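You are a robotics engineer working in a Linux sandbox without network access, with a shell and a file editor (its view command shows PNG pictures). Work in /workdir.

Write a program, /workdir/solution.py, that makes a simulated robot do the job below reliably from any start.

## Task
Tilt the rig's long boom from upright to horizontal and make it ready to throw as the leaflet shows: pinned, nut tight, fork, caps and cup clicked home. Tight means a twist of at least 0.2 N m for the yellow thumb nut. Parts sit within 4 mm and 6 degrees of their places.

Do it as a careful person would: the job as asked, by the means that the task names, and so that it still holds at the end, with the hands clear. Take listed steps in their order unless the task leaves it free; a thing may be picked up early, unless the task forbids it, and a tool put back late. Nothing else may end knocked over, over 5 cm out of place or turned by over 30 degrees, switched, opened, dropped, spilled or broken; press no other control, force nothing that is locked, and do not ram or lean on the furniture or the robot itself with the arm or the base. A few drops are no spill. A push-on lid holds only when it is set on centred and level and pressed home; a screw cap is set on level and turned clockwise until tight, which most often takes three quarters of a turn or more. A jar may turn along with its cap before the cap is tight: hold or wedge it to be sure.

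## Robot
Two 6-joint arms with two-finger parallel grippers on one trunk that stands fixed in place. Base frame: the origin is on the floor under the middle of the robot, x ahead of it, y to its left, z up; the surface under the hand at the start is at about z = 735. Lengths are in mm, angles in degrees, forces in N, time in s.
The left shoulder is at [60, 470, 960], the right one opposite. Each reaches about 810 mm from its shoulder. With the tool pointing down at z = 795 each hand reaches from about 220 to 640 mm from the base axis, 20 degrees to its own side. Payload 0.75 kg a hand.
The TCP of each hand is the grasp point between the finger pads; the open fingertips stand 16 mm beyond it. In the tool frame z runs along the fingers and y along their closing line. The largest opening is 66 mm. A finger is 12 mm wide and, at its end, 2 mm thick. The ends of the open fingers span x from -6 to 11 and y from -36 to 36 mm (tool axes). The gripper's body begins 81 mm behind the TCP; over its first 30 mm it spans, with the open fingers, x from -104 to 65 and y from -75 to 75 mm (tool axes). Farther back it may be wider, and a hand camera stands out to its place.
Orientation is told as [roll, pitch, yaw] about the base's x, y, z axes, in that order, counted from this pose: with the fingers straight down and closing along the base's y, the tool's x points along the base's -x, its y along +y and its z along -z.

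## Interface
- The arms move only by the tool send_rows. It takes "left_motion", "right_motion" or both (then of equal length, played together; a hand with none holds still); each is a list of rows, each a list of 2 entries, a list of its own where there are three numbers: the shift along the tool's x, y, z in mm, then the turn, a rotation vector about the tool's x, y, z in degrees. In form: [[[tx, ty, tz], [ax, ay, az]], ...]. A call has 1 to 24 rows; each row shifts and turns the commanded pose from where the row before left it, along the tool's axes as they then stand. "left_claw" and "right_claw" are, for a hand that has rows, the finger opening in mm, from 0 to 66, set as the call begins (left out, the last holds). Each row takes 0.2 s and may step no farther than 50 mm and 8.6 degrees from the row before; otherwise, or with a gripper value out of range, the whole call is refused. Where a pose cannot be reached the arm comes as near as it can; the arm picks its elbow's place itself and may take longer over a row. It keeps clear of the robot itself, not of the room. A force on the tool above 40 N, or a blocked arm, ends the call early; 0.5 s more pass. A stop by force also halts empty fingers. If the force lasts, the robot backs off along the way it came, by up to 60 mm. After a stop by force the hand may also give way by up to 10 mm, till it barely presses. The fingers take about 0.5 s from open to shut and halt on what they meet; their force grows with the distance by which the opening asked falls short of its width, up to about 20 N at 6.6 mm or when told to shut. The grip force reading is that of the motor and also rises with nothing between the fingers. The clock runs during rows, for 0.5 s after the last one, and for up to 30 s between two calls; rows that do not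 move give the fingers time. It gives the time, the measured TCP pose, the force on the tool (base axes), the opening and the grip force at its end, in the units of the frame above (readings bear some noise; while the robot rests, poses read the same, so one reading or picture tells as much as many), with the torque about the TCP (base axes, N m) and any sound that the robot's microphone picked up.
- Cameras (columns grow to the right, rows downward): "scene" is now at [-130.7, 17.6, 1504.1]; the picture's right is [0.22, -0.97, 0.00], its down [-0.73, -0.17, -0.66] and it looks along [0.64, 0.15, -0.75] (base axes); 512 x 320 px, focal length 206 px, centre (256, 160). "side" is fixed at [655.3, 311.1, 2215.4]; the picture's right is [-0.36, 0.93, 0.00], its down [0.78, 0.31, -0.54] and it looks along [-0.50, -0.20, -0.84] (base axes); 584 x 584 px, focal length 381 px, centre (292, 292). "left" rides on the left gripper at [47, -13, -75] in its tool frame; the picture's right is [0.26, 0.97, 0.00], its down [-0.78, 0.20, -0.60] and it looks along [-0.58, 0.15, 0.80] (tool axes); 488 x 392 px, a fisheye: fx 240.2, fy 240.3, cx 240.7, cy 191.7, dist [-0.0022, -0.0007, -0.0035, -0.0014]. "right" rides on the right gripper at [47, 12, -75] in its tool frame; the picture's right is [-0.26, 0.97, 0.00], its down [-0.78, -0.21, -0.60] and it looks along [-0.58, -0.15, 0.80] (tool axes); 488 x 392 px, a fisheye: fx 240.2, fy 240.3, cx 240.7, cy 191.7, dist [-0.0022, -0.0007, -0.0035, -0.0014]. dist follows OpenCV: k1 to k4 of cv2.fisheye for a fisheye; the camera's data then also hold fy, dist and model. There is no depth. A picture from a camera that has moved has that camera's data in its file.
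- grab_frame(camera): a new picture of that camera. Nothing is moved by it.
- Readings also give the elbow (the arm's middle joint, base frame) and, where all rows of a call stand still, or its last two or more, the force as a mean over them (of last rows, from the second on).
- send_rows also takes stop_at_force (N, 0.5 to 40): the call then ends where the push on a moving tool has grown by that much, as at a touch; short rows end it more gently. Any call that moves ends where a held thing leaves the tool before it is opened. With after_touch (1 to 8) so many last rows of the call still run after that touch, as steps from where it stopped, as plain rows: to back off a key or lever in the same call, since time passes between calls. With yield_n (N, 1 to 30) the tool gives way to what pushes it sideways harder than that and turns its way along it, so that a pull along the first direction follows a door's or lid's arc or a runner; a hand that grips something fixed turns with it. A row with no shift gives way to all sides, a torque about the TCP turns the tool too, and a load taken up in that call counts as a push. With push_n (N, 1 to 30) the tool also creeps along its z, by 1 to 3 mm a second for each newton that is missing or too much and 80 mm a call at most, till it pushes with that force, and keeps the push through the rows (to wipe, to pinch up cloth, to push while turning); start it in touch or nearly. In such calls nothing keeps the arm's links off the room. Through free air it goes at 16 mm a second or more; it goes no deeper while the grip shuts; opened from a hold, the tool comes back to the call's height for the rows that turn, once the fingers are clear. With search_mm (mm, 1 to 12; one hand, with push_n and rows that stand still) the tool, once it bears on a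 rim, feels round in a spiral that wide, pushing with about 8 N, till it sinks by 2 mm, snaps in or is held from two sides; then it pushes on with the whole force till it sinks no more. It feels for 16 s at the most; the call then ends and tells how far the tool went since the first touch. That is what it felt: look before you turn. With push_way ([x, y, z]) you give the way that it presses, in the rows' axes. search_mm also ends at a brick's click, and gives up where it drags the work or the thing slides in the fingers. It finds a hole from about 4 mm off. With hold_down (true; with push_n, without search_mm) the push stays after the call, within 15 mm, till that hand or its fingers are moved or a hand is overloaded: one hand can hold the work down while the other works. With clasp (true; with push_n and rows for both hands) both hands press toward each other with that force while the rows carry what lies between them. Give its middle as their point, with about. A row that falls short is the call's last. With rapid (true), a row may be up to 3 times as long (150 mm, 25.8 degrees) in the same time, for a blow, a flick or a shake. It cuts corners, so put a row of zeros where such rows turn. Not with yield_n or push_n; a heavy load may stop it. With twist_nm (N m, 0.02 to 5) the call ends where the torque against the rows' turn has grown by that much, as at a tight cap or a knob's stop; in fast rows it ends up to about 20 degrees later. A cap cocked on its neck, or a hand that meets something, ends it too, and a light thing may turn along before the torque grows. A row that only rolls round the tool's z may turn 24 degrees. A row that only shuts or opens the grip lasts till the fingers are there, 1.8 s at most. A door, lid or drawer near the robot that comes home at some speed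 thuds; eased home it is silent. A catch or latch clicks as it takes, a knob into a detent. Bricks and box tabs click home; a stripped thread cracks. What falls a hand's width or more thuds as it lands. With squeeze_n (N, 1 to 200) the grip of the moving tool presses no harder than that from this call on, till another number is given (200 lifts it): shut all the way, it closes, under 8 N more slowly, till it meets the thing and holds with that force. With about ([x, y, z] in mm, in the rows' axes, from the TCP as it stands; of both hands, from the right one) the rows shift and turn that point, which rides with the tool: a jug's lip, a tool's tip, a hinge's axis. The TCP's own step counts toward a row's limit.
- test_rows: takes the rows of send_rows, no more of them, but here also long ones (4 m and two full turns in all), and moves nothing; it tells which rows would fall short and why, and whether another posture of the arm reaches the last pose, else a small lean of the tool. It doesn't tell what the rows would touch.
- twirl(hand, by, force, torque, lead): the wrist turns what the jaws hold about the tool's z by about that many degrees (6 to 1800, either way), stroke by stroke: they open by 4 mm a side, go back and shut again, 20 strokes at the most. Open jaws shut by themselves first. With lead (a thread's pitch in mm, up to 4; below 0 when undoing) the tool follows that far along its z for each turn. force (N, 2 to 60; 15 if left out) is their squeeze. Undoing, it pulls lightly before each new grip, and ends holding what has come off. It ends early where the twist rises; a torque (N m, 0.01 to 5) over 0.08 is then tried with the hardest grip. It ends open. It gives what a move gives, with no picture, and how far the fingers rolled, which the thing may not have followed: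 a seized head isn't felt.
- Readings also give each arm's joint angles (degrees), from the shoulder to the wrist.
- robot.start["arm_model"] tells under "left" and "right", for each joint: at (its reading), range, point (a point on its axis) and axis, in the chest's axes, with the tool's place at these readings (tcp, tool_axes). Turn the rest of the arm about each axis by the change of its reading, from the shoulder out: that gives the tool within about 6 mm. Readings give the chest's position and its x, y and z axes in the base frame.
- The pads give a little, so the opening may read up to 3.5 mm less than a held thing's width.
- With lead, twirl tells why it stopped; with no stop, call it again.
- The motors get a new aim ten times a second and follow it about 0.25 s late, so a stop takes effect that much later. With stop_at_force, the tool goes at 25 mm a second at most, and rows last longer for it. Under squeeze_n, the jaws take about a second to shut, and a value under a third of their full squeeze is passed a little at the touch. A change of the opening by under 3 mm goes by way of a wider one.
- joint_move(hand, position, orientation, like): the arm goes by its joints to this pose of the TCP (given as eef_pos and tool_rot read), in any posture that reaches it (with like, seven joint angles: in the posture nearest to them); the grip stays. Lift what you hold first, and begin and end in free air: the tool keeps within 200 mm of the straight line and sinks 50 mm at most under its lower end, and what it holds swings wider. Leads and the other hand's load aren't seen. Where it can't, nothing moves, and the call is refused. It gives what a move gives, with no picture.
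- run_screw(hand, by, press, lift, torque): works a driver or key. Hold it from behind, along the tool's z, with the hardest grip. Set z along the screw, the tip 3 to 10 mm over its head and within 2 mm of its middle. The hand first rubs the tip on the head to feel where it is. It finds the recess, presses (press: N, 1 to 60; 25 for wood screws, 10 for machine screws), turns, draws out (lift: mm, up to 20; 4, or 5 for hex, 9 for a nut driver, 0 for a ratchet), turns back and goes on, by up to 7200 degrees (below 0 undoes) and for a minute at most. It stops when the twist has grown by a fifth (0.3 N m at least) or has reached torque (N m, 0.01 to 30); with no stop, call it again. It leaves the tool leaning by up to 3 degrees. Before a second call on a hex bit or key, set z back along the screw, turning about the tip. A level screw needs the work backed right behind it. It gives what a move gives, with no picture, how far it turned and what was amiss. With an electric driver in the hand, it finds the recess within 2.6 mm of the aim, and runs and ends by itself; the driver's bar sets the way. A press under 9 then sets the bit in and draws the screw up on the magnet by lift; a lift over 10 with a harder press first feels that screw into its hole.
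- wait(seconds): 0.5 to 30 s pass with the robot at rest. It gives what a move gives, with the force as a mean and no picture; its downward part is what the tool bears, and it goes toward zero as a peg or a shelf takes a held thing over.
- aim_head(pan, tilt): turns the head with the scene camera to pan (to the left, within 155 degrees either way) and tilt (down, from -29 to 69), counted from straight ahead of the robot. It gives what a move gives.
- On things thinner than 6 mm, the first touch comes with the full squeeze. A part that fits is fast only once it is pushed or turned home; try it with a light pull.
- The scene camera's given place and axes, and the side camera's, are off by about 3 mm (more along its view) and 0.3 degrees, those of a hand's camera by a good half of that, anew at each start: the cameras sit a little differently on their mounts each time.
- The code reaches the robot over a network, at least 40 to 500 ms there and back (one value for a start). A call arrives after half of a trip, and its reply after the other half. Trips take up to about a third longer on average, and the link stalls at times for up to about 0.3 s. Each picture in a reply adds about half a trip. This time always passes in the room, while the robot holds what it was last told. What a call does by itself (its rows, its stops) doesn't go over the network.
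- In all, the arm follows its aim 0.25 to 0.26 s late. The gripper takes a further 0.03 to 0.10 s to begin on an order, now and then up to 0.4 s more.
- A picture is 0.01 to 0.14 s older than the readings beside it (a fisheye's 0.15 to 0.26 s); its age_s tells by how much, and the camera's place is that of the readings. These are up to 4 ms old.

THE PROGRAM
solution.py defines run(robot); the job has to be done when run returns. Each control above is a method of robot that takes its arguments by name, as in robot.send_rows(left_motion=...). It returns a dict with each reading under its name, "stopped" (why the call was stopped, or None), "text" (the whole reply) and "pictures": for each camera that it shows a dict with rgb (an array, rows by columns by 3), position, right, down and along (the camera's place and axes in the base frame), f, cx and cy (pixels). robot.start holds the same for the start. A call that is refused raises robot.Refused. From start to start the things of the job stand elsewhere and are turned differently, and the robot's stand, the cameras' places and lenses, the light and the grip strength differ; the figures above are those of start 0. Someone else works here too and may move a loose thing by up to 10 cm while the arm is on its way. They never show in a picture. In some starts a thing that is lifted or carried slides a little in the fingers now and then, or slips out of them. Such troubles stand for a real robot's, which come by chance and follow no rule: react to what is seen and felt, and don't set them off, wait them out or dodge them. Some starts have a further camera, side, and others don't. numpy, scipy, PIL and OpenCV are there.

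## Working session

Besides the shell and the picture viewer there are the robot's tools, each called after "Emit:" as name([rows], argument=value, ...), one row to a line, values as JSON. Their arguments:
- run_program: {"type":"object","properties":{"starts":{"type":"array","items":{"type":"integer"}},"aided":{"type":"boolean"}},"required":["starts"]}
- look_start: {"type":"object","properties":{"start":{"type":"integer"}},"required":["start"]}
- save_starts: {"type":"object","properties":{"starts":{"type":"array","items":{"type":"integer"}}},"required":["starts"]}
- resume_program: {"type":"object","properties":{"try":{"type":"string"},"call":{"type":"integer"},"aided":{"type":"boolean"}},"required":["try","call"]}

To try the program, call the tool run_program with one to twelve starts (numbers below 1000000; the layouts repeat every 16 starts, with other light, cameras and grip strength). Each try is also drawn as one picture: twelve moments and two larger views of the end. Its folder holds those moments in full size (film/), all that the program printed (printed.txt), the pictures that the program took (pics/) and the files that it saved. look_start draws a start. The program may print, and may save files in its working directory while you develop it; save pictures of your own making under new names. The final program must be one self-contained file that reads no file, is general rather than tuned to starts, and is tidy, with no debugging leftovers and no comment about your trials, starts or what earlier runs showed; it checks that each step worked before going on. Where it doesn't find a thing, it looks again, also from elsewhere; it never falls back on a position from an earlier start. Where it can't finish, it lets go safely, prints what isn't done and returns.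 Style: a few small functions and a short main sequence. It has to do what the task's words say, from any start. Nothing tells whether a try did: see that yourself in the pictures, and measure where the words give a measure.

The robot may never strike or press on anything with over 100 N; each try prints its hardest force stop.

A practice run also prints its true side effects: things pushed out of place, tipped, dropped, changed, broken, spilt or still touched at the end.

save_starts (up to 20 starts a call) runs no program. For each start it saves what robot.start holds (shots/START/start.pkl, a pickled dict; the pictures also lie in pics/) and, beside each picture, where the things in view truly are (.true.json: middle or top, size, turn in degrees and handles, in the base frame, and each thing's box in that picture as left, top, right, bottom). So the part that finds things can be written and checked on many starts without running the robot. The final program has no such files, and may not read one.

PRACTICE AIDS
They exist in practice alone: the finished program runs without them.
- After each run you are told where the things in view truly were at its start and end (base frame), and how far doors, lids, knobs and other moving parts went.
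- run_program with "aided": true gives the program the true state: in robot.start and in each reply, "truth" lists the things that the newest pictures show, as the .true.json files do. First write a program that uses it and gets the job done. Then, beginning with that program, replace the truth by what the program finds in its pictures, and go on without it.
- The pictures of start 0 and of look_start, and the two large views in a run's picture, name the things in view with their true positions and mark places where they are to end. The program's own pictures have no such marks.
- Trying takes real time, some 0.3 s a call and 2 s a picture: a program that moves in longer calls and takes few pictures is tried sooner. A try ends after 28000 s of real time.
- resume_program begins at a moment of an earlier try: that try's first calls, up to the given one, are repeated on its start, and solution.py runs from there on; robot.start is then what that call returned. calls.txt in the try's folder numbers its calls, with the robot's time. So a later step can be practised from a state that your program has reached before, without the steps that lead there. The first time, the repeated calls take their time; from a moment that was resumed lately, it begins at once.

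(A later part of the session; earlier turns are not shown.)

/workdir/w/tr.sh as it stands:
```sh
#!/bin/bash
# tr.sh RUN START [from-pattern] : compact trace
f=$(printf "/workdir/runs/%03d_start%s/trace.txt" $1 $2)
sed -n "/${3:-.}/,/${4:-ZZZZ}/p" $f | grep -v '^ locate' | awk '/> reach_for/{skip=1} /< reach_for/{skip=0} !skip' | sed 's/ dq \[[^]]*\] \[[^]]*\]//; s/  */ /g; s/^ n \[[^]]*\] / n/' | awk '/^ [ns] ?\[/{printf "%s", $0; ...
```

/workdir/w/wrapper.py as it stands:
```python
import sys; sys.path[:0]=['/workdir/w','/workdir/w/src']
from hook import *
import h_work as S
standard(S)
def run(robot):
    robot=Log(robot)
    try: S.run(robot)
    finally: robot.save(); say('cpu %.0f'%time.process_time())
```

```bash
cd /workdir; ls runs | sed 's/_start.*//' | uniq -c | tail -8; ls runs | grep 031; for s in $(ls runs | grep 031 | sed 's/.*start//'); do echo "== $s"; W=600 w/tr.sh 31 $s 'mount nut' '== end' | grep -A9 'glide 7.5' | grep -v 'mv\|relax\|look\|refit' ; done | head -120
```

```text
      6 024
      6 025
      1 026
      4 027
      6 028
      4 029
     12 031
     12 032
031_start33
031_start41
031_start44
031_start45
031_start47
031_start51
031_start55
031_start56
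031_start58
031_start59
031_start68
031_start70
== 33
== 41
 glide 7.5 [ 1.9 -1.2 -12.1] rot [ 0.8 -0.1 0. ]
 n[ -0.8 -0.7 -12.1] -1 n[ -0.9 -0.4 -10.2] 0 n[-0.8 0. -8.5] 3 n[-0. 0.1 -8.1] 2 n[ 0.6 -0.1 -6.5] 2 n[ 0.9 -0.1 -5.7] 3 n[ 0.5 -0.4 -3.7] 2 n[ 0.5 -0.4 -2.3] 0 n[-0.1 -0.3 -1.4] -0
 glide -> True
 glide 0.8 [-0. -0. -1.5] rot [ 1.2 -0.2 0.3]
 n[-0.3 0.3 -1.3] 3
 glide -> True
< lead_in True 24s
== 44
 glide 7.5 [ 0.8 -0.1 -16.9] rot [-0.2 -0.1 -0.1]
 n[ 0.2 0.5 -13.8] 4 n[ 0.2 -0.4 -11. ] 2 n[-0.3 -0.4 -6.2] 1 n[-0.7 -0.2 -6.2] 1 n[-0.5 -0.1 -5.2] 1 n[-0.6 0.3 -4.4] 2 n[-0.7 0.5 -4.4] 3 n[-1. 0.7 -4.6] 3 n[-1.8 1.1 -5. ] 5 n[ 0. 0.4 -3.9] 2 n[ 0.9 -0.4 -2.1] 4 n[ 0.6 -0.9 -0.6] 2
 glide -> True
 glide 0.8 [-0. -0. -0.6] rot [ 0.1 -0.2 -0.1]
 glide -> True
< lead_in True 26s
== 45
 glide 7.5 [ -0.1 -0.5 -15.9] rot [-0.3 0.2 0. ]
 n[ 0.1 -0.7 -13.1] 4 n[ 0.2 -0.9 -9.8] 3 n[ 0.2 -0.3 -8.6] 4 n[ 0.5 0. -5. ] 3 n[-0.1 0.3 -4.2] 3 n[ 0.1 0.4 -3. ] 2
 glide -> True
 glide 0.8 [ 0. -0.1 -3. ] rot [-0.4 0.3 0.3]
 n[-0.1 0. 0.5] 2
 glide -> True
< lead_in True 14s
== 47
 glide 7.5 [ 0.1 -1.5 -12.2] rot [ 0. -0.3 0.1]
 n[ 0.8 -1. -7.3] -0 n[-0.2 -0.2 -6.8] 2 n[-0.1 0.8 -5.8] 3 n[ 0.1 0.8 -4.7] 4 n[-0. 0.7 -4.5] 11
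 glide -> False
< lead_in False 12s
 anchor [0.1 0. 0.8] 
 feel 70 [-1.6 0.5 1.5 -0.8 -2.8 -0. ] 13/1367 14/1390 
--
 glide 7.5 [ 0.9 -0.6 -12.9] rot [ 0.1 -0.4 -0.5]
 n[ -0.1 -0. -10.5] 3 n[ 0.1 -0. -9.1] 2 n[-0.2 -0. -7.7] 4 n[-0.1 0.1 -5.7] 3 n[-0.3 -0.3 -4.6] 11 n[-0.6 -0.3 -4.5] 13
 glide -> False
< lead_in False 16s
 anchor [ 1.3 -0.4 2.5] 
 feel 72 [-1.6 0.5 1.5 -0.7 -3.3 -0. ] 13/1368 15/1398 
--
 glide 7.5 [ 0.6 0.7 -15.8] rot [ 0.1 -0.6 -0.3]
 n[ 0.3 0.7 -11.8] 2 n[-0. -0.6 -9. ] 0 n[-0.4 -0.6 -8.1] 0 n[-0.3 -0.7 -6.6] -0 n[-0.5 -0.5 -6.4] 1 n[-0.7 0.3 -5.6] -1 n[-0.9 0.5 -5.4] 2 n[-0.6 0.5 -5.1] 1 n[-0.2 0. -3.4] 3 n[-0.3 -0.1 -1.1] 2
 glide -> True
 glide 0.8 [ 0. -0. -1.1] rot [ 0.3 -1.1 -0.2]
 glide -> True
< lead_in True 20s
== 51
 glide 7.5 [ -0.9 -3. -20.6] rot [-1.4 -1.5 0.2]
 n[ 0.3 -1.5 -17.2] 2 n[ -0.2 0.3 -14.2] 3 n[ 0.4 0.1 -10.9] 3 n[ 0.1 0.4 -8.3] 4 n[-0.1 0.3 -6.6] 4 n[-0. 0.3 -6.2] 3 n[ 0.4 0.2 -4.1] 2 n[ 0.3 0.2 -4. ] 6 n[ 0.2 0.4 -3.9] 8
 glide -> False
< lead_in False 16s
 anchor [ 0.1 -0.1 1.3] 
 feel 73 [-4.3 0.9 7.5 -1.1 -4.9 -0.6] 3/-72 7/27 SLID
--
 glide 7.5 [ -2.3 -0. -17.9] rot [ 0.2 -0.6 -0.2]
 n[ 0.2 -0.2 -14. ] 3 n[ 0.5 0.3 -11. ] 3 n[ 0.5 0.5 -8.6] 3 n[ 0.5 0.4 -8.4] 3 n[-0.5 -0.4 -8.1] 3 n[ 0. -0.4 -6.4] 1 n[-0.7 -0. -4.3] 2 n[-0.8 0.1 -4.3] 4 n[-1.2 0.3 -4.2] 6 n[-1.9 0.4 -4.3] 5 n[-2.3 0.6 -4.2] 7 n[-2.6 0.8 -4.2] 8
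 glide -> False
< lead_in False 25s
 anchor [ 0.1 -0.1 0.5] 
 feel 76 [-4. 0.8 7. -0.4 -4.9 -0.4] 3/-63 7/18 SLID
--
 glide 7.5 [ -0.3 0.1 -15.2] rot [ 0.6 -0.1 0.3]
 n[ 0.1 -0.1 -11. ] 3 n[ 0.5 -0.3 -8.1] 3 n[ 0.6 -0.2 -6.8] 2 n[ 0. -0.1 -5.3] 4 n[ 0.3 0. -2.3] -0
 glide -> True
 glide 0.8 [ 0. -0. -2.3] rot [0.3 0.2 0.3]
 n[-0.2 0.1 -1.3] 1 n[-0.9 0.5 -1.3] 3 n[-1.3 0.7 -1.2] 7
 glide -> True
< lead_in True 16s
 HEARD left ['heard: thud'] 36.1 36.1
--
 glide 7.5 [ -0.5 0.3 -15.7] rot [ 0.2 -0.5 -0.2]
 n[ 0.1 -0.3 -11. ] 3 n[ 0.4 -0.5 -8.1] 4 n[ 0.3 -0.5 -5.3] 3 n[-0.2 0.6 -4.3] 2 n[-0.6 -0.4 -2.4] 3 n[-0.5 -0.4 -2. ] 3
 glide -> True
 glide 0.8 [ 0. -0. -2.] rot [-0. -0.4 0.2]
 n[ 0.1 -0.2 -1.9] 3 n[-0.4 -0.1 -0.4] 2
 glide -> True
< lead_in True 20s
== 55
 glide 7.5 [ 1.4 -0.8 -15.5] rot [ 0.1 -0.2 0.5]
 n[ 1.4 -0.5 -10.2] 2 n[ 1.5 -0.6 -8. ] 1 n[-1.7 1.5 -8.7] -2 n[-0.6 0.9 -8.9] -1 n[-0.3 0.2 -9.2] -1 n[-0.4 -0.3 -8.1] 2 n[ 0.1 -0.6 -5.4] 2 n[-0.4 0.3 -5.4] 2 n[-0.2 0.2 -4.5] 1 n[ 0.2 0.1 -2.9] 1
 glide -> True
 glide 0.8 [ 0. -0. -2.9] rot [ 0.9 -0.1 0.5]
 n[-0.2 0.1 -2.4] 3 n[-0.4 -0. -2.3] 0 n[ 0.2 -0.3 -0.1] 1
 glide -> True
< lead_in True 25s
== 56
 glide 7.5 [ -1. -0.8 -14.6] rot [ 0.3 -0.3 -0. ]
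 n[ 0.4 -0.6 -10.2] 3 n[ 0.7 0.4 -7.7] 3 n[ 0.7 0.4 -7.5] 2 n[ 0.3 0.6 -7.2] 3 n[-0.3 -0.5 -6.8] 3 n[-0.2 -0.6 -6.5] 1 n[ 0. -0.7 -6.2] 3 n[-0.1 -0.3 -4.8] 4 n[-0.6 -0.3 -3.5] 4 n[-0.4 -0.1 -2.8] 4
 glide -> True
 glide 0.8 [ 0. -0. -2.8] rot [ 0.2 -0. 0.1]
 n[-0.1 -0. -1.4] 3 n[-0.4 0. 0.5] 2
 glide -> True
< lead_in True 22s
== 58
 glide 7.5 [ -0.1 -1. -15.7] rot [-0.3 -0.2 -0.1]
 n[ 0.4 -0.2 -11.9] 4 n[-0.1 -0. -8.6] 3 n[-0.3 0.3 -7.1] 2 n[-0.2 0.3 -6.7] 2 n[ 0.1 0.3 -6.2] 3 n[ 0. -0.3 -4.5] 3 n[ 0.3 0.1 -2. ] 2
 glide -> True
 glide 0.8 [-0. -0. -2.] rot [-0.2 -0.3 0.2]
 n[-0.1 0.2 -0.3] 6
 glide -> True
< lead_in True 16s
== 59
 glide 7.5 [ 1.3 0.4 -12.7] rot [ 0.8 0.2 -0. ]
 n[ 1. 0.5 -8.2] 2 n[ 0.5 0.5 -7.8] 3 n[ 0.6 0.2 -7.3] 3 n[ 0.7 0. -6.9] 2 n[ 0.2 -1. -5.9] 3 n[-0.2 -0.9 -5.3] 3 n[-0.4 -0.1 -3.2] 2 n[-0.8 0.1 -2.5] 2 n[-0.8 0.2 -2.1] 2 n[-0.4 0.2 -1.7] 2
 glide -> True
 glide 0.8 [ 0. -0. -1.6] rot [ 1. -0. -0.2]
 n[ 0.5 -0.2 -0.2] 2
 glide -> True
< lead_in True 24s
== 68
 glide 7.5 [ -0.7 -1.2 -16.5] rot [ 0.1 -0.1 -0. ]
 n[ -0. -1.1 -12.5] 3 n[-0.3 -1.2 -9.4] 2 n[ 0.3 -0.2 -8.7] 1 n[ 0.3 0.3 -6.3] 4 n[ 0.5 0. -5.5] 2 n[ 0.5 0.1 -4.6] 4 n[ 0.4 0.1 -4.5] 4 n[ 0.3 0.2 -4.5] 6 n[-0.1 0.3 -4.5] 6 n[-0.6 0.4 -4.3] 7
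 glide -> False
< lead_in False 26s
 anchor [ 0.2 -0. 0.5] 
 feel 83 [-1.3 0.7 2. -0.8 -1.8 0.1] 13/1438 14/1454 
--
 glide 7.5 [ -0.5 -1.8 -15.9] rot [0.2 0.2 0. ]
 n[ -0.1 -1.1 -11.4] 1 n[-0.1 -0.4 -8.6] 2 n[-0.3 0.3 -7.5] 0 n[-0.4 0.4 -7.5] -0 n[-0.5 0.5 -7.6] -1 n[-0.1 0.3 -8. ] -1 n[ 0.5 0. -6.3] 3 n[ 0.1 0.3 -5. ] 3 n[-0.2 0.2 -4.6] 10 n[-0.3 0.3 -4.5] 13
 glide -> False
< lead_in False 17s
```

```bash
cd /workdir; ls runs/032_start93; cat runs/032_start93/printed.txt; tail -5 runs/032_start93/calls.txt; cat /tmp/e.py
```

```text
calls.txt
film
film.png
pics
printed.txt
solution.py
Mishap: the nut is not on the rig.
Mishap: the joint is not between the fingers.
Mishap: the joint is not between the fingers.
Mishap: the joint is not between the fingers.
Mishap: the joint is not between the fingers.
Mishap: the joint is not between the fingers.
Mishap: the joint is not between the fingers.
Mishap: the joint is not between the fingers.
Mishap: the joint is not between the fingers.
Mishap: the joint is not between the fingers.
Mishap: the joint is not between the fingers.
Not done: click every part home, fit the nut, tighten the nut, fit the ball.
859 1153.9 s send_rows
860 1156.8 s send_rows
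861 1163.0 s send_rows
862 1165.6 s send_rows
863 1166.4 s joint_move
import re
def sub(f,a,b,n=1):
    p=f'/workdir/w/src/{f}.py'; s=open(p).read(); assert s.count(a)>=1,(f,a); assert n==0 or s.count(a)==n,(f,a,s.count(a)); open(p,'w').write(s.replace(a,b))
def redef(f,name,text,indent=''):
    p=f'/workdir/w/src/{f}.py'; s=open(p).read()
    m=re.search(rf'^{indent}def {name}\(.*?(?=^{indent}(?:def |@|class |# ---)|^\S|\Z)' if indent else rf'^def {name}\(.*?(?=^(?:def |@|class |# ---|[A-Z_]+ = )|\Z)',s,re.S|re.M); assert m,(f,name)
    open(p,'w').write(s[:m.start()]+(text.strip('\n')+('\n\n' if indent else '\n\n\n') if text else '')+s[m.end():])
```

```bash
cd /workdir; cp solution.py /tmp/solution_032.py; cp w/wrapper.py solution.py
```

```text
(no output)
```

Emit:
run_program(starts=[93,86,92,95,96,97,98,99,100,101,105,109])

```text
start 93: the program ran to its end; ended at 1219 s after 886 calls; force stops 0; side effects: none; picture: runs/033_start93/film.png
truly, at the start (base frame, mm): trigger pin middle [344.0, -179.0, 744.0], turned -92.0 degrees; boom extension middle [256.0, -227.0, 744.0], turned 78.0 degrees; throwing ball middle [437.0, -81.0, 769.0], turned -86.0 degrees; counterweight disc middle [412.0, 228.0, 741.0], turned -47.0 degrees; counterweight disc middle [259.0, 46.0, 741.0], turned 86.0 degrees; counterweight disc middle [324.0, 136.0, 741.0], turned -134.0 degrees; fork post middle [441.0, -317.0, 790.0], turned 100.0 degrees; locking cap middle [388.0, 159.0, 742.0], turned -73.0 degrees; locking cap middle [524.0, -174.0, 742.0], turned -66.0 degrees; ball cup middle [444.0, -403.0, 747.0], turned 99.0 degrees; yellow thumb nut middle [497.0, 165.0, 742.0], turned -17.0 degrees; rig boom middle [459.0, 49.0, 875.0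], turned to 55.0 degrees (shut -8.0, open 58.0); boom leaflet middle [667.0, 3.0, 868.0], turned -94.0 degrees; red plug middle [405.0, -528.0, 742.0], turned -90.0 degrees
truly, at the end (base frame, mm): trigger pin middle [453.0, 70.0, 859.0], turned 90.0 degrees; boom extension middle [459.0, -27.0, 1026.0], turned -91.0 degrees; throwing ball middle [437.0, -81.0, 769.0], turned -86.0 degrees; counterweight disc middle [459.0, 133.0, 793.0], turned 167.0 degrees; counterweight disc middle [459.0, 143.0, 800.0], turned 175.0 degrees; counterweight disc middle [459.0, 123.0, 787.0], turned -128.0 degrees; fork post middle [459.0, 37.0, 829.0], turned 90.0 degrees; locking cap middle [459.0, 16.0, 973.0], turned -41.0 degrees; ball cup middle [458.0, -51.0, 1090.0], turned -16.0 degrees; yellow thumb nut middle [291.0, 354.0, 748.0], turned 155.0 degrees; headlamp middle [332.0, 579.0, 750.0], turned -80.0 degrees; red lead middle [303.0, -580.0, 738.0]; drive motor middle [401.0, 511.0, 752.0], turned -84.0 degrees; red plug middle [405.0, -528.0, 742.0], turned -90.0 degrees; receiver block middle [328.0, 645.0, 746.0], turned -86.0 degrees; red plug middle [405.0, -632.0, 742.0], turned -90.0 degrees
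truly, parts that move: rig boom turns from -8 (shut) to 58 (open) degrees: 55 at the start, -0.2 to 58 on the way, 58 at the end
Mishap: the nut is not on the rig.
Mishap: the joint is not between the fingers.
Mishap: the joint is not between the fingers.
Mishap: the joint is not between the fingers.
Mishap: the joint is not between the fingers.
Mishap: the joint is not between the fingers.
Mishap: the joint is not between the fingers.
Mishap: the joint is not between the fingers.
Mishap: the joint is not between the fingers.
Mishap: the joint is not between the fingers.
Mishap: the joint is not between the fingers.
Not done: click every part home, fit the nut, tighten the nut, fit the ball.

start 86: the program ran to its end; ended at 1646 s after 921 calls; force stops 0; side effects: none; picture: runs/033_start86/film.png
truly, at the start (base frame, mm): trigger pin middle [458.0, -155.0, 744.0], turned 173.0 degrees; boom extension middle [316.0, -178.0, 744.0], turned -69.0 degrees; throwing ball middle [542.0, -76.0, 769.0], turned 110.0 degrees; counterweight disc middle [326.0, -23.0, 741.0], turned -3.0 degrees; counterweight disc middle [420.0, 152.0, 741.0], turned -25.0 degrees; counterweight disc middle [358.0, 311.0, 741.0], turned 112.0 degrees; fork post middle [412.0, 6.0, 790.0], turned 45.0 degrees; locking cap middle [323.0, -290.0, 742.0], turned 66.0 degrees; ball cup middle [306.0, 62.0, 747.0], turned 153.0 degrees; yellow thumb nut middle [400.0, 225.0, 742.0], turned -59.0 degrees; rig boom middle [509.0, 49.0, 875.0], turned to 55.0 degrees (shut -8.0, open 58.0)
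truly, at the end (base frame, mm): trigger pin middle [501.0, -25.0, 846.0], turned -89.0 degrees; boom extension middle [508.0, -141.0, 854.0], turned -91.0 degrees; throwing ball middle [507.0, -207.0, 897.0], turned 99.0 degrees; counterweight disc middle [509.0, 140.0, 849.0], turned 43.0 degrees; counterweight disc middle [510.0, 141.0, 873.0], turned -131.0 degrees; counterweight disc middle [509.0, 140.0, 861.0], turned -164.0 degrees; fork post middle [509.0, -25.0, 801.0], turned 91.0 degrees; ball cup middle [507.0, -207.0, 868.0], turned 108.0 degrees; yellow thumb nut middle [509.0, 141.0, 886.0], turned -4.0 degrees; headlamp middle [382.0, 579.0, 750.0], turned -80.0 degrees; red lead middle [353.0, -580.0, 738.0]; drive motor middle [451.0, 511.0, 752.0], turned -84.0 degrees; receiver block middle [378.0, 645.0, 746.0], turned -86.0 degrees; red plug middle [455.0, -528.0, 742.0], turned -90.0 degrees; red plug middle [455.0, -632.0, 742.0], turned -90.0 degrees; green cargo ball middle [563.0, 478.0, 769.0], turned 90.0 degrees
truly, parts that move: rig boom turns from -8 (shut) to 58 (open) degrees: 55 at the start, -0.2 to 55 on the way, 1 at the end
Mishap: the extension has moved.
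Mishap: the extension has moved.
The boom is ready to throw.

start 92: the program ran to its end; ended at 1336 s after 863 calls; force stops 0; side effects: none; picture: runs/033_start92/film.png
truly, at the start (base frame, mm): trigger pin middle [444.0, -22.0, 744.0], turned -5.0 degrees; boom extension middle [368.0, -137.0, 744.0], turned -117.0 degrees; throwing ball middle [611.0, -384.0, 761.0], turned -104.0 degrees; counterweight disc middle [335.0, 61.0, 741.0], turned 157.0 degrees; counterweight disc middle [318.0, 241.0, 741.0], turned -38.0 degrees; counterweight disc middle [403.0, 190.0, 741.0], turned 166.0 degrees; fork post middle [528.0, -287.0, 790.0], turned 28.0 degrees; locking cap middle [453.0, 115.0, 742.0], turned 163.0 degrees; locking cap middle [432.0, 51.0, 742.0], turned 143.0 degrees; ball cup middle [539.0, -206.0, 747.0], turned -103.0 degrees; yellow thumb nut middle [480.0, 256.0, 742.0], turned -169.0 degrees; rig boom middle [509.0, 49.0, 875.0], turned to 55.0 degrees (shut -8.0, open 58.0); drive motor middle [451.0, 511.0, 752.0], turned -84.0 degrees; green cargo ball middle [563.0, 478.0, 769.0], turned 90.0 degrees; boom leaflet middle [735.0, 44.0, 868.0], turned -74.0 degrees; rack post middle [633.0, 491.0, 833.0], turned -90.0 degrees
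truly, at the end (base frame, mm): trigger pin middle [502.0, -25.0, 846.0], turned -91.0 degrees; boom extension middle [508.0, -141.0, 854.0], turned -91.0 degrees; throwing ball middle [507.0, -206.0, 897.0], turned -89.0 degrees; counterweight disc middle [509.0, 141.0, 849.0], turned -151.0 degrees; counterweight disc middle [508.0, 141.0, 873.0], turned 36.0 degrees; counterweight disc middle [509.0, 141.0, 861.0], turned 179.0 degrees; fork post middle [509.0, -25.0, 801.0], turned 89.0 degrees; ball cup middle [507.0, -207.0, 868.0], turned -153.0 degrees; yellow thumb nut middle [509.0, 141.0, 886.0], turned -67.0 degrees; headlamp middle [382.0, 579.0, 750.0], turned -80.0 degrees; red lead middle [353.0, -580.0, 738.0]; drive motor middle [451.0, 511.0, 752.0], turned -84.0 degrees; receiver block middle [378.0, 645.0, 746.0], turned -86.0 degrees; red plug middle [455.0, -528.0, 742.0], turned -90.0 degrees; red plug middle [455.0, -632.0, 742.0], turned -90.0 degrees; green cargo ball middle [563.0, 478.0, 769.0], turned 90.0 degrees
truly, parts that move: rig boom turns from -8 (shut) to 58 (open) degrees: 55 at the start, -0.2 to 55 on the way, 1 at the end
Mishap: the right arm stopped: stopped in row 8 (right hand): the held thing left the tool; the commanded pose is now the measured one.
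The boom is ready to throw.

start 95: the program ran to its end; ended at 1397 s after 856 calls; force stops 0; side effects: none; picture: runs/033_start95/film.png
truly, at the start (base frame, mm): trigger pin middle [547.0, -65.0, 744.0], turned -15.0 degrees; boom extension middle [340.0, -163.0, 744.0], turned -97.0 degrees; throwing ball middle [442.0, 91.0, 761.0], turned -165.0 degrees; counterweight disc middle [439.0, 337.0, 741.0], turned 141.0 degrees; counterweight disc middle [431.0, -5.0, 741.0], turned 172.0 degrees; counterweight disc middle [416.0, 191.0, 741.0], turned 179.0 degrees; fork post middle [549.0, -323.0, 790.0], turned -90.0 degrees; locking cap middle [278.0, 112.0, 742.0], turned -115.0 degrees; locking cap middle [364.0, 92.0, 742.0], turned -72.0 degrees; ball cup middle [466.0, -125.0, 747.0], turned -113.0 degrees; yellow thumb nut middle [340.0, 172.0, 742.0], turned 51.0 degrees; rig boom middle [509.0, 149.0, 875.0], turned to 55.0 degrees (shut -8.0, open 58.0)
truly, at the end (base frame, mm): trigger pin middle [502.0, 75.0, 846.0], turned -89.0 degrees; boom extension middle [508.0, -41.0, 854.0], turned -91.0 degrees; throwing ball middle [507.0, -107.0, 896.0], turned 163.0 degrees; counterweight disc middle [509.0, 241.0, 849.0], turned -166.0 degrees; counterweight disc middle [510.0, 241.0, 873.0], turned 72.0 degrees; counterweight disc middle [509.0, 241.0, 861.0], turned 105.0 degrees; fork post middle [509.0, 75.0, 801.0], turned -89.0 degrees; ball cup middle [507.0, -107.0, 867.0], turned -99.0 degrees; yellow thumb nut middle [509.0, 241.0, 886.0], turned 18.0 degrees; red lead middle [353.0, -480.0, 738.0]; red plug middle [455.0, -532.0, 742.0], turned -90.0 degrees; drive motor middle [451.0, 611.0, 752.0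], turned -84.0 degrees; headlamp middle [382.0, 679.0, 750.0], turned -80.0 degrees; red plug middle [455.0, -428.0, 742.0], turned -90.0 degrees; blue plug middle [457.0, -598.0, 742.0], turned -90.0 degrees; receiver block middle [378.0, 745.0, 746.0], turned -86.0 degrees
truly, parts that move: rig boom turns from -8 (shut) to 58 (open) degrees: 55 at the start, -0.2 to 55 on the way, 1 at the end
Mishap: the extension has moved.
Mishap: the left arm stopped: stopped in row 8 (left hand): the held thing left the tool; the commanded pose is now the measured one.
The boom is ready to throw.

start 96: the program ran to its end; ended at 1456 s after 822 calls; force stops 0; side effects: none; picture: runs/033_start96/film.png
truly, at the start (base frame, mm): trigger pin middle [543.0, -321.0, 744.0], turned -45.0 degrees; boom extension middle [346.0, -175.0, 744.0], turned 34.0 degrees; throwing ball middle [413.0, -18.0, 761.0], turned -84.0 degrees; counterweight disc middle [484.0, -135.0, 741.0], turned 76.0 degrees; counterweight disc middle [477.0, 223.0, 741.0], turned 48.0 degrees; counterweight disc middle [336.0, 130.0, 741.0], turned -116.0 degrees; fork post middle [541.0, -173.0, 790.0], turned 99.0 degrees; locking cap middle [406.0, 251.0, 742.0], turned -78.0 degrees; locking cap middle [383.0, 203.0, 742.0], turned -135.0 degrees; ball cup middle [317.0, -13.0, 747.0], turned -176.0 degrees; yellow thumb nut middle [434.0, 134.0, 742.0], turned 129.0 degrees; rig boom middle [509.0, 49.0, 875.0], turned to 55.0 degrees (shut -8.0, open 58.0)
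truly, at the end (base frame, mm): trigger pin middle [502.0, -25.0, 846.0], turned -89.0 degrees; boom extension middle [508.0, -141.0, 854.0], turned -91.0 degrees; throwing ball middle [507.0, -207.0, 896.0], turned -64.0 degrees; counterweight disc middle [509.0, 141.0, 873.0], turned -105.0 degrees; counterweight disc middle [510.0, 140.0, 861.0], turned 38.0 degrees; counterweight disc middle [509.0, 141.0, 849.0], turned -22.0 degrees; fork post middle [509.0, -25.0, 801.0], turned 91.0 degrees; ball cup middle [507.0, -207.0, 868.0], turned 132.0 degrees; yellow thumb nut middle [509.0, 141.0, 886.0], turned 7.0 degrees; headlamp middle [382.0, 579.0, 750.0], turned -80.0 degrees; red lead middle [353.0, -580.0, 738.0]; drive motor middle [451.0, 511.0, 752.0], turned -84.0 degrees; receiver block middle [378.0, 645.0, 746.0], turned -86.0 degrees; red plug middle [455.0, -528.0, 742.0], turned -90.0 degrees; red plug middle [455.0, -632.0, 742.0], turned -90.0 degrees; blue plug middle [457.0, -698.0, 742.0], turned -90.0 degrees
truly, parts that move: rig boom turns from -8 (shut) to 58 (open) degrees: 55 at the start, -0.2 to 55 on the way, 1 at the end
The boom is ready to throw.

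start 97: the program ran to its end; ended at 1587 s after 823 calls; force stops 0; side effects: none; picture: runs/033_start97/film.png
truly, at the start (base frame, mm): trigger pin middle [451.0, -122.0, 744.0], turned 5.0 degrees; boom extension middle [326.0, -171.0, 744.0], turned -80.0 degrees; throwing ball middle [317.0, -439.0, 761.0], turned 59.0 degrees; counterweight disc middle [413.0, 73.0, 741.0], turned -61.0 degrees; counterweight disc middle [329.0, 50.0, 741.0], turned 159.0 degrees; counterweight disc middle [494.0, 285.0, 741.0], turned -101.0 degrees; fork post middle [478.0, -208.0, 790.0], turned 18.0 degrees; locking cap middle [425.0, 9.0, 742.0], turned 90.0 degrees; locking cap middle [400.0, -99.0, 742.0], turned -155.0 degrees; ball cup middle [422.0, 165.0, 747.0], turned 83.0 degrees; yellow thumb nut middle [313.0, 277.0, 742.0], turned 28.0 degrees; rig boom middle [509.0, 49.0, 875.0], turned to 55.0 degrees (shut -8.0, open 58.0); red plug middle [455.0, -528.0, 742.0], turned -90.0 degrees
truly, at the end (base frame, mm): trigger pin middle [501.0, -25.0, 846.0], turned -91.0 degrees; boom extension middle [508.0, -141.0, 854.0], turned -91.0 degrees; throwing ball middle [506.0, -207.0, 896.0], turned 166.0 degrees; counterweight disc middle [508.0, 141.0, 873.0], turned -161.0 degrees; counterweight disc middle [509.0, 141.0, 861.0], turned -127.0 degrees; counterweight disc middle [510.0, 140.0, 849.0], turned -12.0 degrees; fork post middle [509.0, -25.0, 801.0], turned -91.0 degrees; ball cup middle [507.0, -207.0, 868.0], turned -157.0 degrees; yellow thumb nut middle [509.0, 141.0, 886.0], turned 81.0 degrees; headlamp middle [382.0, 579.0, 750.0], turned -80.0 degrees; red lead middle [353.0, -580.0, 738.0]; drive motor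 middle [451.0, 512.0, 752.0], turned -84.0 degrees; receiver block middle [378.0, 645.0, 746.0], turned -86.0 degrees; red plug middle [455.0, -528.0, 742.0], turned -90.0 degrees; red plug middle [455.0, -632.0, 742.0], turned -90.0 degrees; green cargo ball middle [563.0, 478.0, 769.0], turned 90.0 degrees
truly, parts that move: rig boom turns from -8 (shut) to 58 (open) degrees: 55 at the start, -0.2 to 55.7 on the way, 1 at the end
The boom is ready to throw.

start 98: the program ran to its end; ended at 2134 s after 1169 calls; force stops 0; side effects: none; picture: runs/033_start98/film.png
truly, at the start (base frame, mm): trigger pin middle [395.0, -105.0, 744.0], turned 163.0 degrees; boom extension middle [410.0, -382.0, 744.0], turned -52.0 degrees; throwing ball middle [353.0, -181.0, 761.0], turned 94.0 degrees; counterweight disc middle [459.0, 294.0, 741.0], turned -3.0 degrees; counterweight disc middle [603.0, 317.0, 741.0], turned -108.0 degrees; counterweight disc middle [465.0, 173.0, 741.0], turned -71.0 degrees; fork post middle [518.0, -79.0, 790.0], turned -67.0 degrees; locking cap middle [570.0, -252.0, 742.0], turned 46.0 degrees; ball cup middle [485.0, 59.0, 747.0], turned -137.0 degrees; yellow thumb nut middle [356.0, 102.0, 742.0], turned 49.0 degrees; rig boom middle [559.0, 99.0, 875.0], turned to 55.0 degrees (shut -8.0, open 58.0)
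truly, at the end (base frame, mm): trigger pin middle [551.0, 25.0, 846.0], turned -91.0 degrees; boom extension middle [558.0, -91.0, 854.0], turned -91.0 degrees; throwing ball middle [353.0, -181.0, 761.0], turned 94.0 degrees; counterweight disc middle [559.0, 190.0, 849.0], turned 92.0 degrees; counterweight disc middle [560.0, 190.0, 861.0], turned -88.0 degrees; counterweight disc middle [560.0, 191.0, 873.0], turned -166.0 degrees; fork post middle [559.0, 25.0, 801.0], turned 89.0 degrees; locking cap middle [559.0, -23.0, 861.0], turned -83.0 degrees; locking cap middle [559.0, -59.0, 861.0], turned -9.0 degrees; ball cup middle [557.0, -157.0, 868.0], turned -87.0 degrees; yellow thumb nut middle [787.0, 469.0, 748.0], turned 159.0 degrees; red lead middle [403.0, -530.0, 738.0]; headlamp middle [432.0, 629.0, 750.0], turned -80.0 degrees; drive motor middle [501.0, 561.0, 752.0], turned -84.0 degrees; red plug middle [505.0, -478.0, 742.0], turned -90.0 degrees; receiver block middle [428.0, 695.0, 746.0], turned -86.0 degrees
truly, parts that move: rig boom turns from -8 (shut) to 58 (open) degrees: 55 at the start, -0.2 to 56.7 on the way, 1 at the end
Mishap: the disc is not where it was.
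Mishap: the nut is not on the rig.
Mishap: the nut is not to be seen.
Mishap: the nut is not to be seen.
Mishap: the nut is not to be seen.
Mishap: the nut is not to be seen.
Mishap: the nut is not to be seen.
Mishap: the nut is not to be seen.
Mishap: the nut is not to be seen.
Mishap: the nut is not to be seen.
Mishap: the nut is not to be seen.
Not done: fit the nut, tighten the nut, fit the ball.

start 99: the program ran to its end; ended at 1493 s after 968 calls; force stops 0; side effects: none; picture: runs/033_start99/film.png
truly, at the start (base frame, mm): trigger pin middle [308.0, -15.0, 744.0], turned -88.0 degrees; boom extension middle [290.0, -155.0, 744.0], turned -101.0 degrees; throwing ball middle [324.0, 151.0, 761.0], turned -171.0 degrees; counterweight disc middle [369.0, 51.0, 741.0], turned 36.0 degrees; counterweight disc middle [298.0, 334.0, 741.0], turned -163.0 degrees; counterweight disc middle [433.0, 366.0, 741.0], turned -53.0 degrees; fork post middle [363.0, -31.0, 790.0], turned 3.0 degrees; locking cap middle [402.0, 291.0, 742.0], turned 43.0 degrees; locking cap middle [440.0, 26.0, 742.0], turned -25.0 degrees; ball cup middle [388.0, -324.0, 747.0], turned 167.0 degrees; yellow thumb nut middle [526.0, 233.0, 742.0], turned 151.0 degrees; rig boom middle [459.0, 199.0, 875.0], turned to 55.0 degrees (shut -8.0, open 58.0); boom leaflet middle [681.0, 204.0, 868.0], turned -86.0 degrees; green cargo ball middle [513.0, 628.0, 769.0], turned 90.0 degrees; rack post middle [583.0, 641.0, 833.0], turned -90.0 degrees; drive motor middle [401.0, 661.0, 752.0], turned -84.0 degrees
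truly, at the end (base frame, mm): trigger pin middle [452.0, 125.0, 846.0], turned -89.0 degrees; boom extension middle [458.0, 9.0, 854.0], turned -91.0 degrees; throwing ball middle [456.0, -57.0, 896.0], turned 105.0 degrees; counterweight disc middle [459.0, 291.0, 873.0], turned -65.0 degrees; counterweight disc middle [459.0, 290.0, 849.0], turned -123.0 degrees; counterweight disc middle [459.0, 290.0, 861.0], turned -10.0 degrees; fork post middle [459.0, 125.0, 801.0], turned 90.0 degrees; locking cap middle [459.0, 41.0, 861.0], turned -53.0 degrees; locking cap middle [459.0, 77.0, 861.0], turned 108.0 degrees; ball cup middle [457.0, -58.0, 868.0], turned -16.0 degrees; yellow thumb nut middle [459.0, 291.0, 886.0], turned -91.0 degrees; red lead middle [303.0, -430.0, 738.0]; red plug middle [405.0, -482.0, 742.0], turned -90.0 degrees; blue plug middle [407.0, -548.0, 742.0], turned -90.0 degrees; red plug middle [405.0, -378.0, 742.0], turned -90.0 degrees; drive motor middle [401.0, 661.0, 752.0], turned -84.0 degrees
truly, parts that move: rig boom turns from -8 (shut) to 58 (open) degrees: 55 at the start, -0.2 to 55 on the way, 1 at the end
Mishap: the disc has moved.
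The boom is ready to throw.

start 100: the program ran to its end; ended at 1471 s after 836 calls; force stops 0; side effects: none; picture: runs/033_start100/film.png
truly, at the start (base frame, mm): trigger pin middle [409.0, -181.0, 744.0], turned -161.0 degrees; boom extension middle [298.0, -64.0, 744.0], turned 69.0 degrees; throwing ball middle [463.0, -412.0, 761.0], turned 90.0 degrees; counterweight disc middle [253.0, 82.0, 741.0], turned 77.0 degrees; counterweight disc middle [404.0, 321.0, 741.0], turned 114.0 degrees; counterweight disc middle [282.0, 302.0, 741.0], turned 59.0 degrees; fork post middle [534.0, -122.0, 790.0], turned -121.0 degrees; locking cap middle [266.0, 173.0, 742.0], turned -64.0 degrees; locking cap middle [402.0, -25.0, 742.0], turned -158.0 degrees; ball cup middle [339.0, 96.0, 747.0], turned 114.0 degrees; yellow thumb nut middle [366.0, 164.0, 742.0], turned -179.0 degrees; rig boom middle [459.0, 99.0, 875.0], turned to 55.0 degrees (shut -8.0, open 58.0)
truly, at the end (base frame, mm): trigger pin middle [452.0, 25.0, 846.0], turned -91.0 degrees; boom extension middle [459.0, -91.0, 854.0], turned -90.0 degrees; throwing ball middle [459.0, -157.0, 896.0], turned -81.0 degrees; counterweight disc middle [458.0, 191.0, 873.0], turned 101.0 degrees; counterweight disc middle [459.0, 191.0, 849.0], turned 156.0 degrees; counterweight disc middle [459.0, 191.0, 861.0], turned 135.0 degrees; fork post middle [459.0, 25.0, 801.0], turned -91.0 degrees; ball cup middle [459.0, -158.0, 868.0], turned 162.0 degrees; yellow thumb nut middle [459.0, 191.0, 886.0], turned -68.0 degrees; red lead middle [303.0, -530.0, 738.0]; drive motor middle [401.0, 561.0, 752.0], turned -84.0 degrees; headlamp middle [332.0, 629.0, 750.0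], turned -80.0 degrees; red plug middle [405.0, -478.0, 742.0], turned -90.0 degrees; red plug middle [405.0, -582.0, 742.0], turned -90.0 degrees; receiver block middle [328.0, 695.0, 746.0], turned -86.0 degrees; blue plug middle [407.0, -648.0, 742.0], turned -90.0 degrees
truly, parts that move: rig boom turns from -8 (shut) to 58 (open) degrees: 55 at the start, -0.3 to 55 on the way, 1 at the end
Mishap: the boom is not down.
The boom is ready to throw.

start 101: the program ran to its end; ended at 1643 s after 936 calls; force stops 1, the hardest at 55 N; side effects: none; picture: runs/033_start101/film.png
truly, at the start (base frame, mm): trigger pin middle [485.0, 131.0, 744.0], turned -164.0 degrees; boom extension middle [357.0, -134.0, 744.0], turned -85.0 degrees; throwing ball middle [514.0, -102.0, 761.0], turned -137.0 degrees; counterweight disc middle [435.0, 328.0, 741.0], turned 118.0 degrees; counterweight disc middle [379.0, 199.0, 741.0], turned 14.0 degrees; counterweight disc middle [449.0, 418.0, 741.0], turned 117.0 degrees; fork post middle [458.0, -173.0, 798.0], turned -172.0 degrees; locking cap middle [486.0, 190.0, 742.0], turned 31.0 degrees; ball cup middle [436.0, 17.0, 747.0], turned 102.0 degrees; yellow thumb nut middle [533.0, 272.0, 742.0], turned -40.0 degrees; rig boom middle [559.0, 149.0, 875.0], turned to 55.0 degrees (shut -8.0, open 58.0)
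truly, at the end (base frame, mm): trigger pin middle [551.0, 75.0, 846.0], turned -91.0 degrees; boom extension middle [558.0, -41.0, 854.0], turned -91.0 degrees; throwing ball middle [557.0, -108.0, 896.0], turned -53.0 degrees; counterweight disc middle [560.0, 240.0, 861.0], turned -160.0 degrees; counterweight disc middle [559.0, 240.0, 849.0], turned 103.0 degrees; counterweight disc middle [558.0, 240.0, 873.0], turned -162.0 degrees; fork post middle [559.0, 75.0, 801.0], turned 90.0 degrees; locking cap middle [559.0, 27.0, 861.0], turned -63.0 degrees; locking cap middle [559.0, -9.0, 861.0], turned 19.0 degrees; ball cup middle [557.0, -108.0, 868.0], turned 162.0 degrees; yellow thumb nut middle [559.0, 241.0, 886.0], turned 31.0 degrees; red lead middle [403.0, -480.0, 738.0]; headlamp middle [432.0, 679.0, 750.0], turned -80.0 degrees; red plug middle [505.0, -532.0, 742.0], turned -90.0 degrees; drive motor middle [501.0, 611.0, 752.0], turned -84.0 degrees; red plug middle [505.0, -428.0, 742.0], turned -90.0 degrees
truly, parts that move: rig boom turns from -8 (shut) to 58 (open) degrees: 55 at the start, -0.3 to 55 on the way, 1 at the end
Mishap: the pin has moved.
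Mishap: the ball is not where it was.
The boom is ready to throw.

start 105: the program ran to its end; ended at 1425 s after 872 calls; force stops 1, the hardest at 40 N; side effects: none; picture: runs/033_start105/film.png
truly, at the start (base frame, mm): trigger pin middle [473.0, -96.0, 744.0], turned -19.0 degrees; boom extension middle [321.0, -158.0, 744.0], turned -88.0 degrees; throwing ball middle [477.0, -294.0, 761.0], turned 163.0 degrees; counterweight disc middle [364.0, -30.0, 741.0], turned -79.0 degrees; counterweight disc middle [565.0, 347.0, 741.0], turned -72.0 degrees; counterweight disc middle [367.0, 199.0, 741.0], turned -73.0 degrees; fork post middle [506.0, -360.0, 790.0], turned 101.0 degrees; locking cap middle [458.0, 158.0, 742.0], turned 31.0 degrees; locking cap middle [429.0, -75.0, 742.0], turned -146.0 degrees; ball cup middle [369.0, 124.0, 747.0], turned 14.0 degrees; yellow thumb nut middle [281.0, 319.0, 742.0], turned -165.0 degrees; rig boom middle [509.0, 149.0, 875.0], turned to 55.0 degrees (shut -8.0, open 58.0); red plug middle [455.0, -428.0, 742.0], turned -90.0 degrees; red lead middle [353.0, -480.0, 738.0]; boom leaflet middle [718.0, -55.0, 868.0], turned -72.0 degrees; red plug middle [455.0, -532.0, 742.0], turned -90.0 degrees
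truly, at the end (base frame, mm): trigger pin middle [502.0, 75.0, 846.0], turned -89.0 degrees; boom extension middle [508.0, -41.0, 854.0], turned -91.0 degrees; throwing ball middle [508.0, -108.0, 896.0], turned -14.0 degrees; counterweight disc middle [510.0, 241.0, 873.0], turned -75.0 degrees; counterweight disc middle [509.0, 241.0, 861.0], turned -110.0 degrees; counterweight disc middle [508.0, 241.0, 849.0], turned -80.0 degrees; fork post middle [509.0, 75.0, 801.0], turned 91.0 degrees; locking cap middle [509.0, -9.0, 861.0], turned -48.0 degrees; ball cup middle [507.0, -108.0, 868.0], turned -9.0 degrees; yellow thumb nut middle [509.0, 241.0, 886.0], turned -152.0 degrees; red lead middle [353.0, -480.0, 738.0]; red plug middle [455.0, -532.0, 742.0], turned -90.0 degrees; drive motor middle [451.0, 611.0, 752.0], turned -84.0 degrees; red plug middle [455.0, -428.0, 742.0], turned -90.0 degrees; headlamp middle [382.0, 679.0, 750.0], turned -80.0 degrees; blue plug middle [457.0, -598.0, 742.0], turned -90.0 degrees
truly, parts that move: rig boom turns from -8 (shut) to 58 (open) degrees: 55 at the start, -0.2 to 55 on the way, 1 at the end
Mishap: the cap is not where it was.
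The boom is ready to throw.

start 109: the program ran to its end; ended at 1383 s after 951 calls; force stops 0; side effects: none; picture: runs/033_start109/film.png
truly, at the start (base frame, mm): trigger pin middle [344.0, -179.0, 744.0], turned -92.0 degrees; boom extension middle [256.0, -227.0, 744.0], turned 78.0 degrees; throwing ball middle [437.0, -81.0, 769.0], turned -86.0 degrees; counterweight disc middle [412.0, 228.0, 741.0], turned -47.0 degrees; counterweight disc middle [259.0, 46.0, 741.0], turned 86.0 degrees; counterweight disc middle [324.0, 136.0, 741.0], turned -134.0 degrees; fork post middle [441.0, -317.0, 790.0], turned 100.0 degrees; locking cap middle [388.0, 159.0, 742.0], turned -73.0 degrees; locking cap middle [524.0, -174.0, 742.0], turned -66.0 degrees; ball cup middle [444.0, -403.0, 747.0], turned 99.0 degrees; yellow thumb nut middle [497.0, 165.0, 742.0], turned -17.0 degrees; rig boom middle [459.0, 49.0, 875.0], turned to 55.0 degrees (shut -8.0, open 58.0); boom leaflet middle [667.0, 3.0, 868.0], turned -94.0 degrees
truly, at the end (base frame, mm): trigger pin middle [451.0, 51.0, 891.0], turned -106.0 degrees; boom extension middle [459.0, -27.0, 1026.0], turned -91.0 degrees; throwing ball middle [437.0, -81.0, 769.0], turned -86.0 degrees; counterweight disc middle [459.0, 133.0, 793.0], turned 157.0 degrees; counterweight disc middle [459.0, 143.0, 800.0], turned 132.0 degrees; counterweight disc middle [459.0, 123.0, 787.0], turned -145.0 degrees; fork post middle [459.0, 17.0, 861.0], turned -97.0 degrees; locking cap middle [459.0, 16.0, 973.0], turned -47.0 degrees; ball cup middle [458.0, -51.0, 1090.0], turned -10.0 degrees; yellow thumb nut middle [587.0, 447.0, 748.0], turned -73.0 degrees; headlamp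 middle [332.0, 579.0, 750.0], turned -80.0 degrees; red lead middle [303.0, -580.0, 738.0]; drive motor middle [401.0, 511.0, 752.0], turned -84.0 degrees; red plug middle [405.0, -528.0, 742.0], turned -90.0 degrees; receiver block middle [328.0, 645.0, 746.0], turned -86.0 degrees; red plug middle [405.0, -632.0, 742.0], turned -90.0 degrees
truly, parts that move: rig boom turns from -8 (shut) to 58 (open) degrees: 55 at the start, -0.2 to 58 on the way, 58 at the end
Mishap: the extension is not to be seen.
Mishap: there is no room round the cap.
Mishap: the left arm stopped: stopped in row 7 (left hand): the held thing left the tool; the commanded pose is now the measured one.
Mishap: the nut is not on the rig.
Mishap: the joint is not between the fingers.
Mishap: the joint is not between the fingers.
Mishap: the joint is not between the fingers.
Mishap: the joint is not between the fingers.
Mishap: the joint is not between the fingers.
Mishap: the joint is not between the fingers.
Mishap: the joint is not between the fingers.
Mishap: the joint is not between the fingers.
Mishap: the joint is not between the fingers.
Mishap: the joint is not between the fingers.
Not done: click every part home, fit the nut, tighten the nut, fit the ball.
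```

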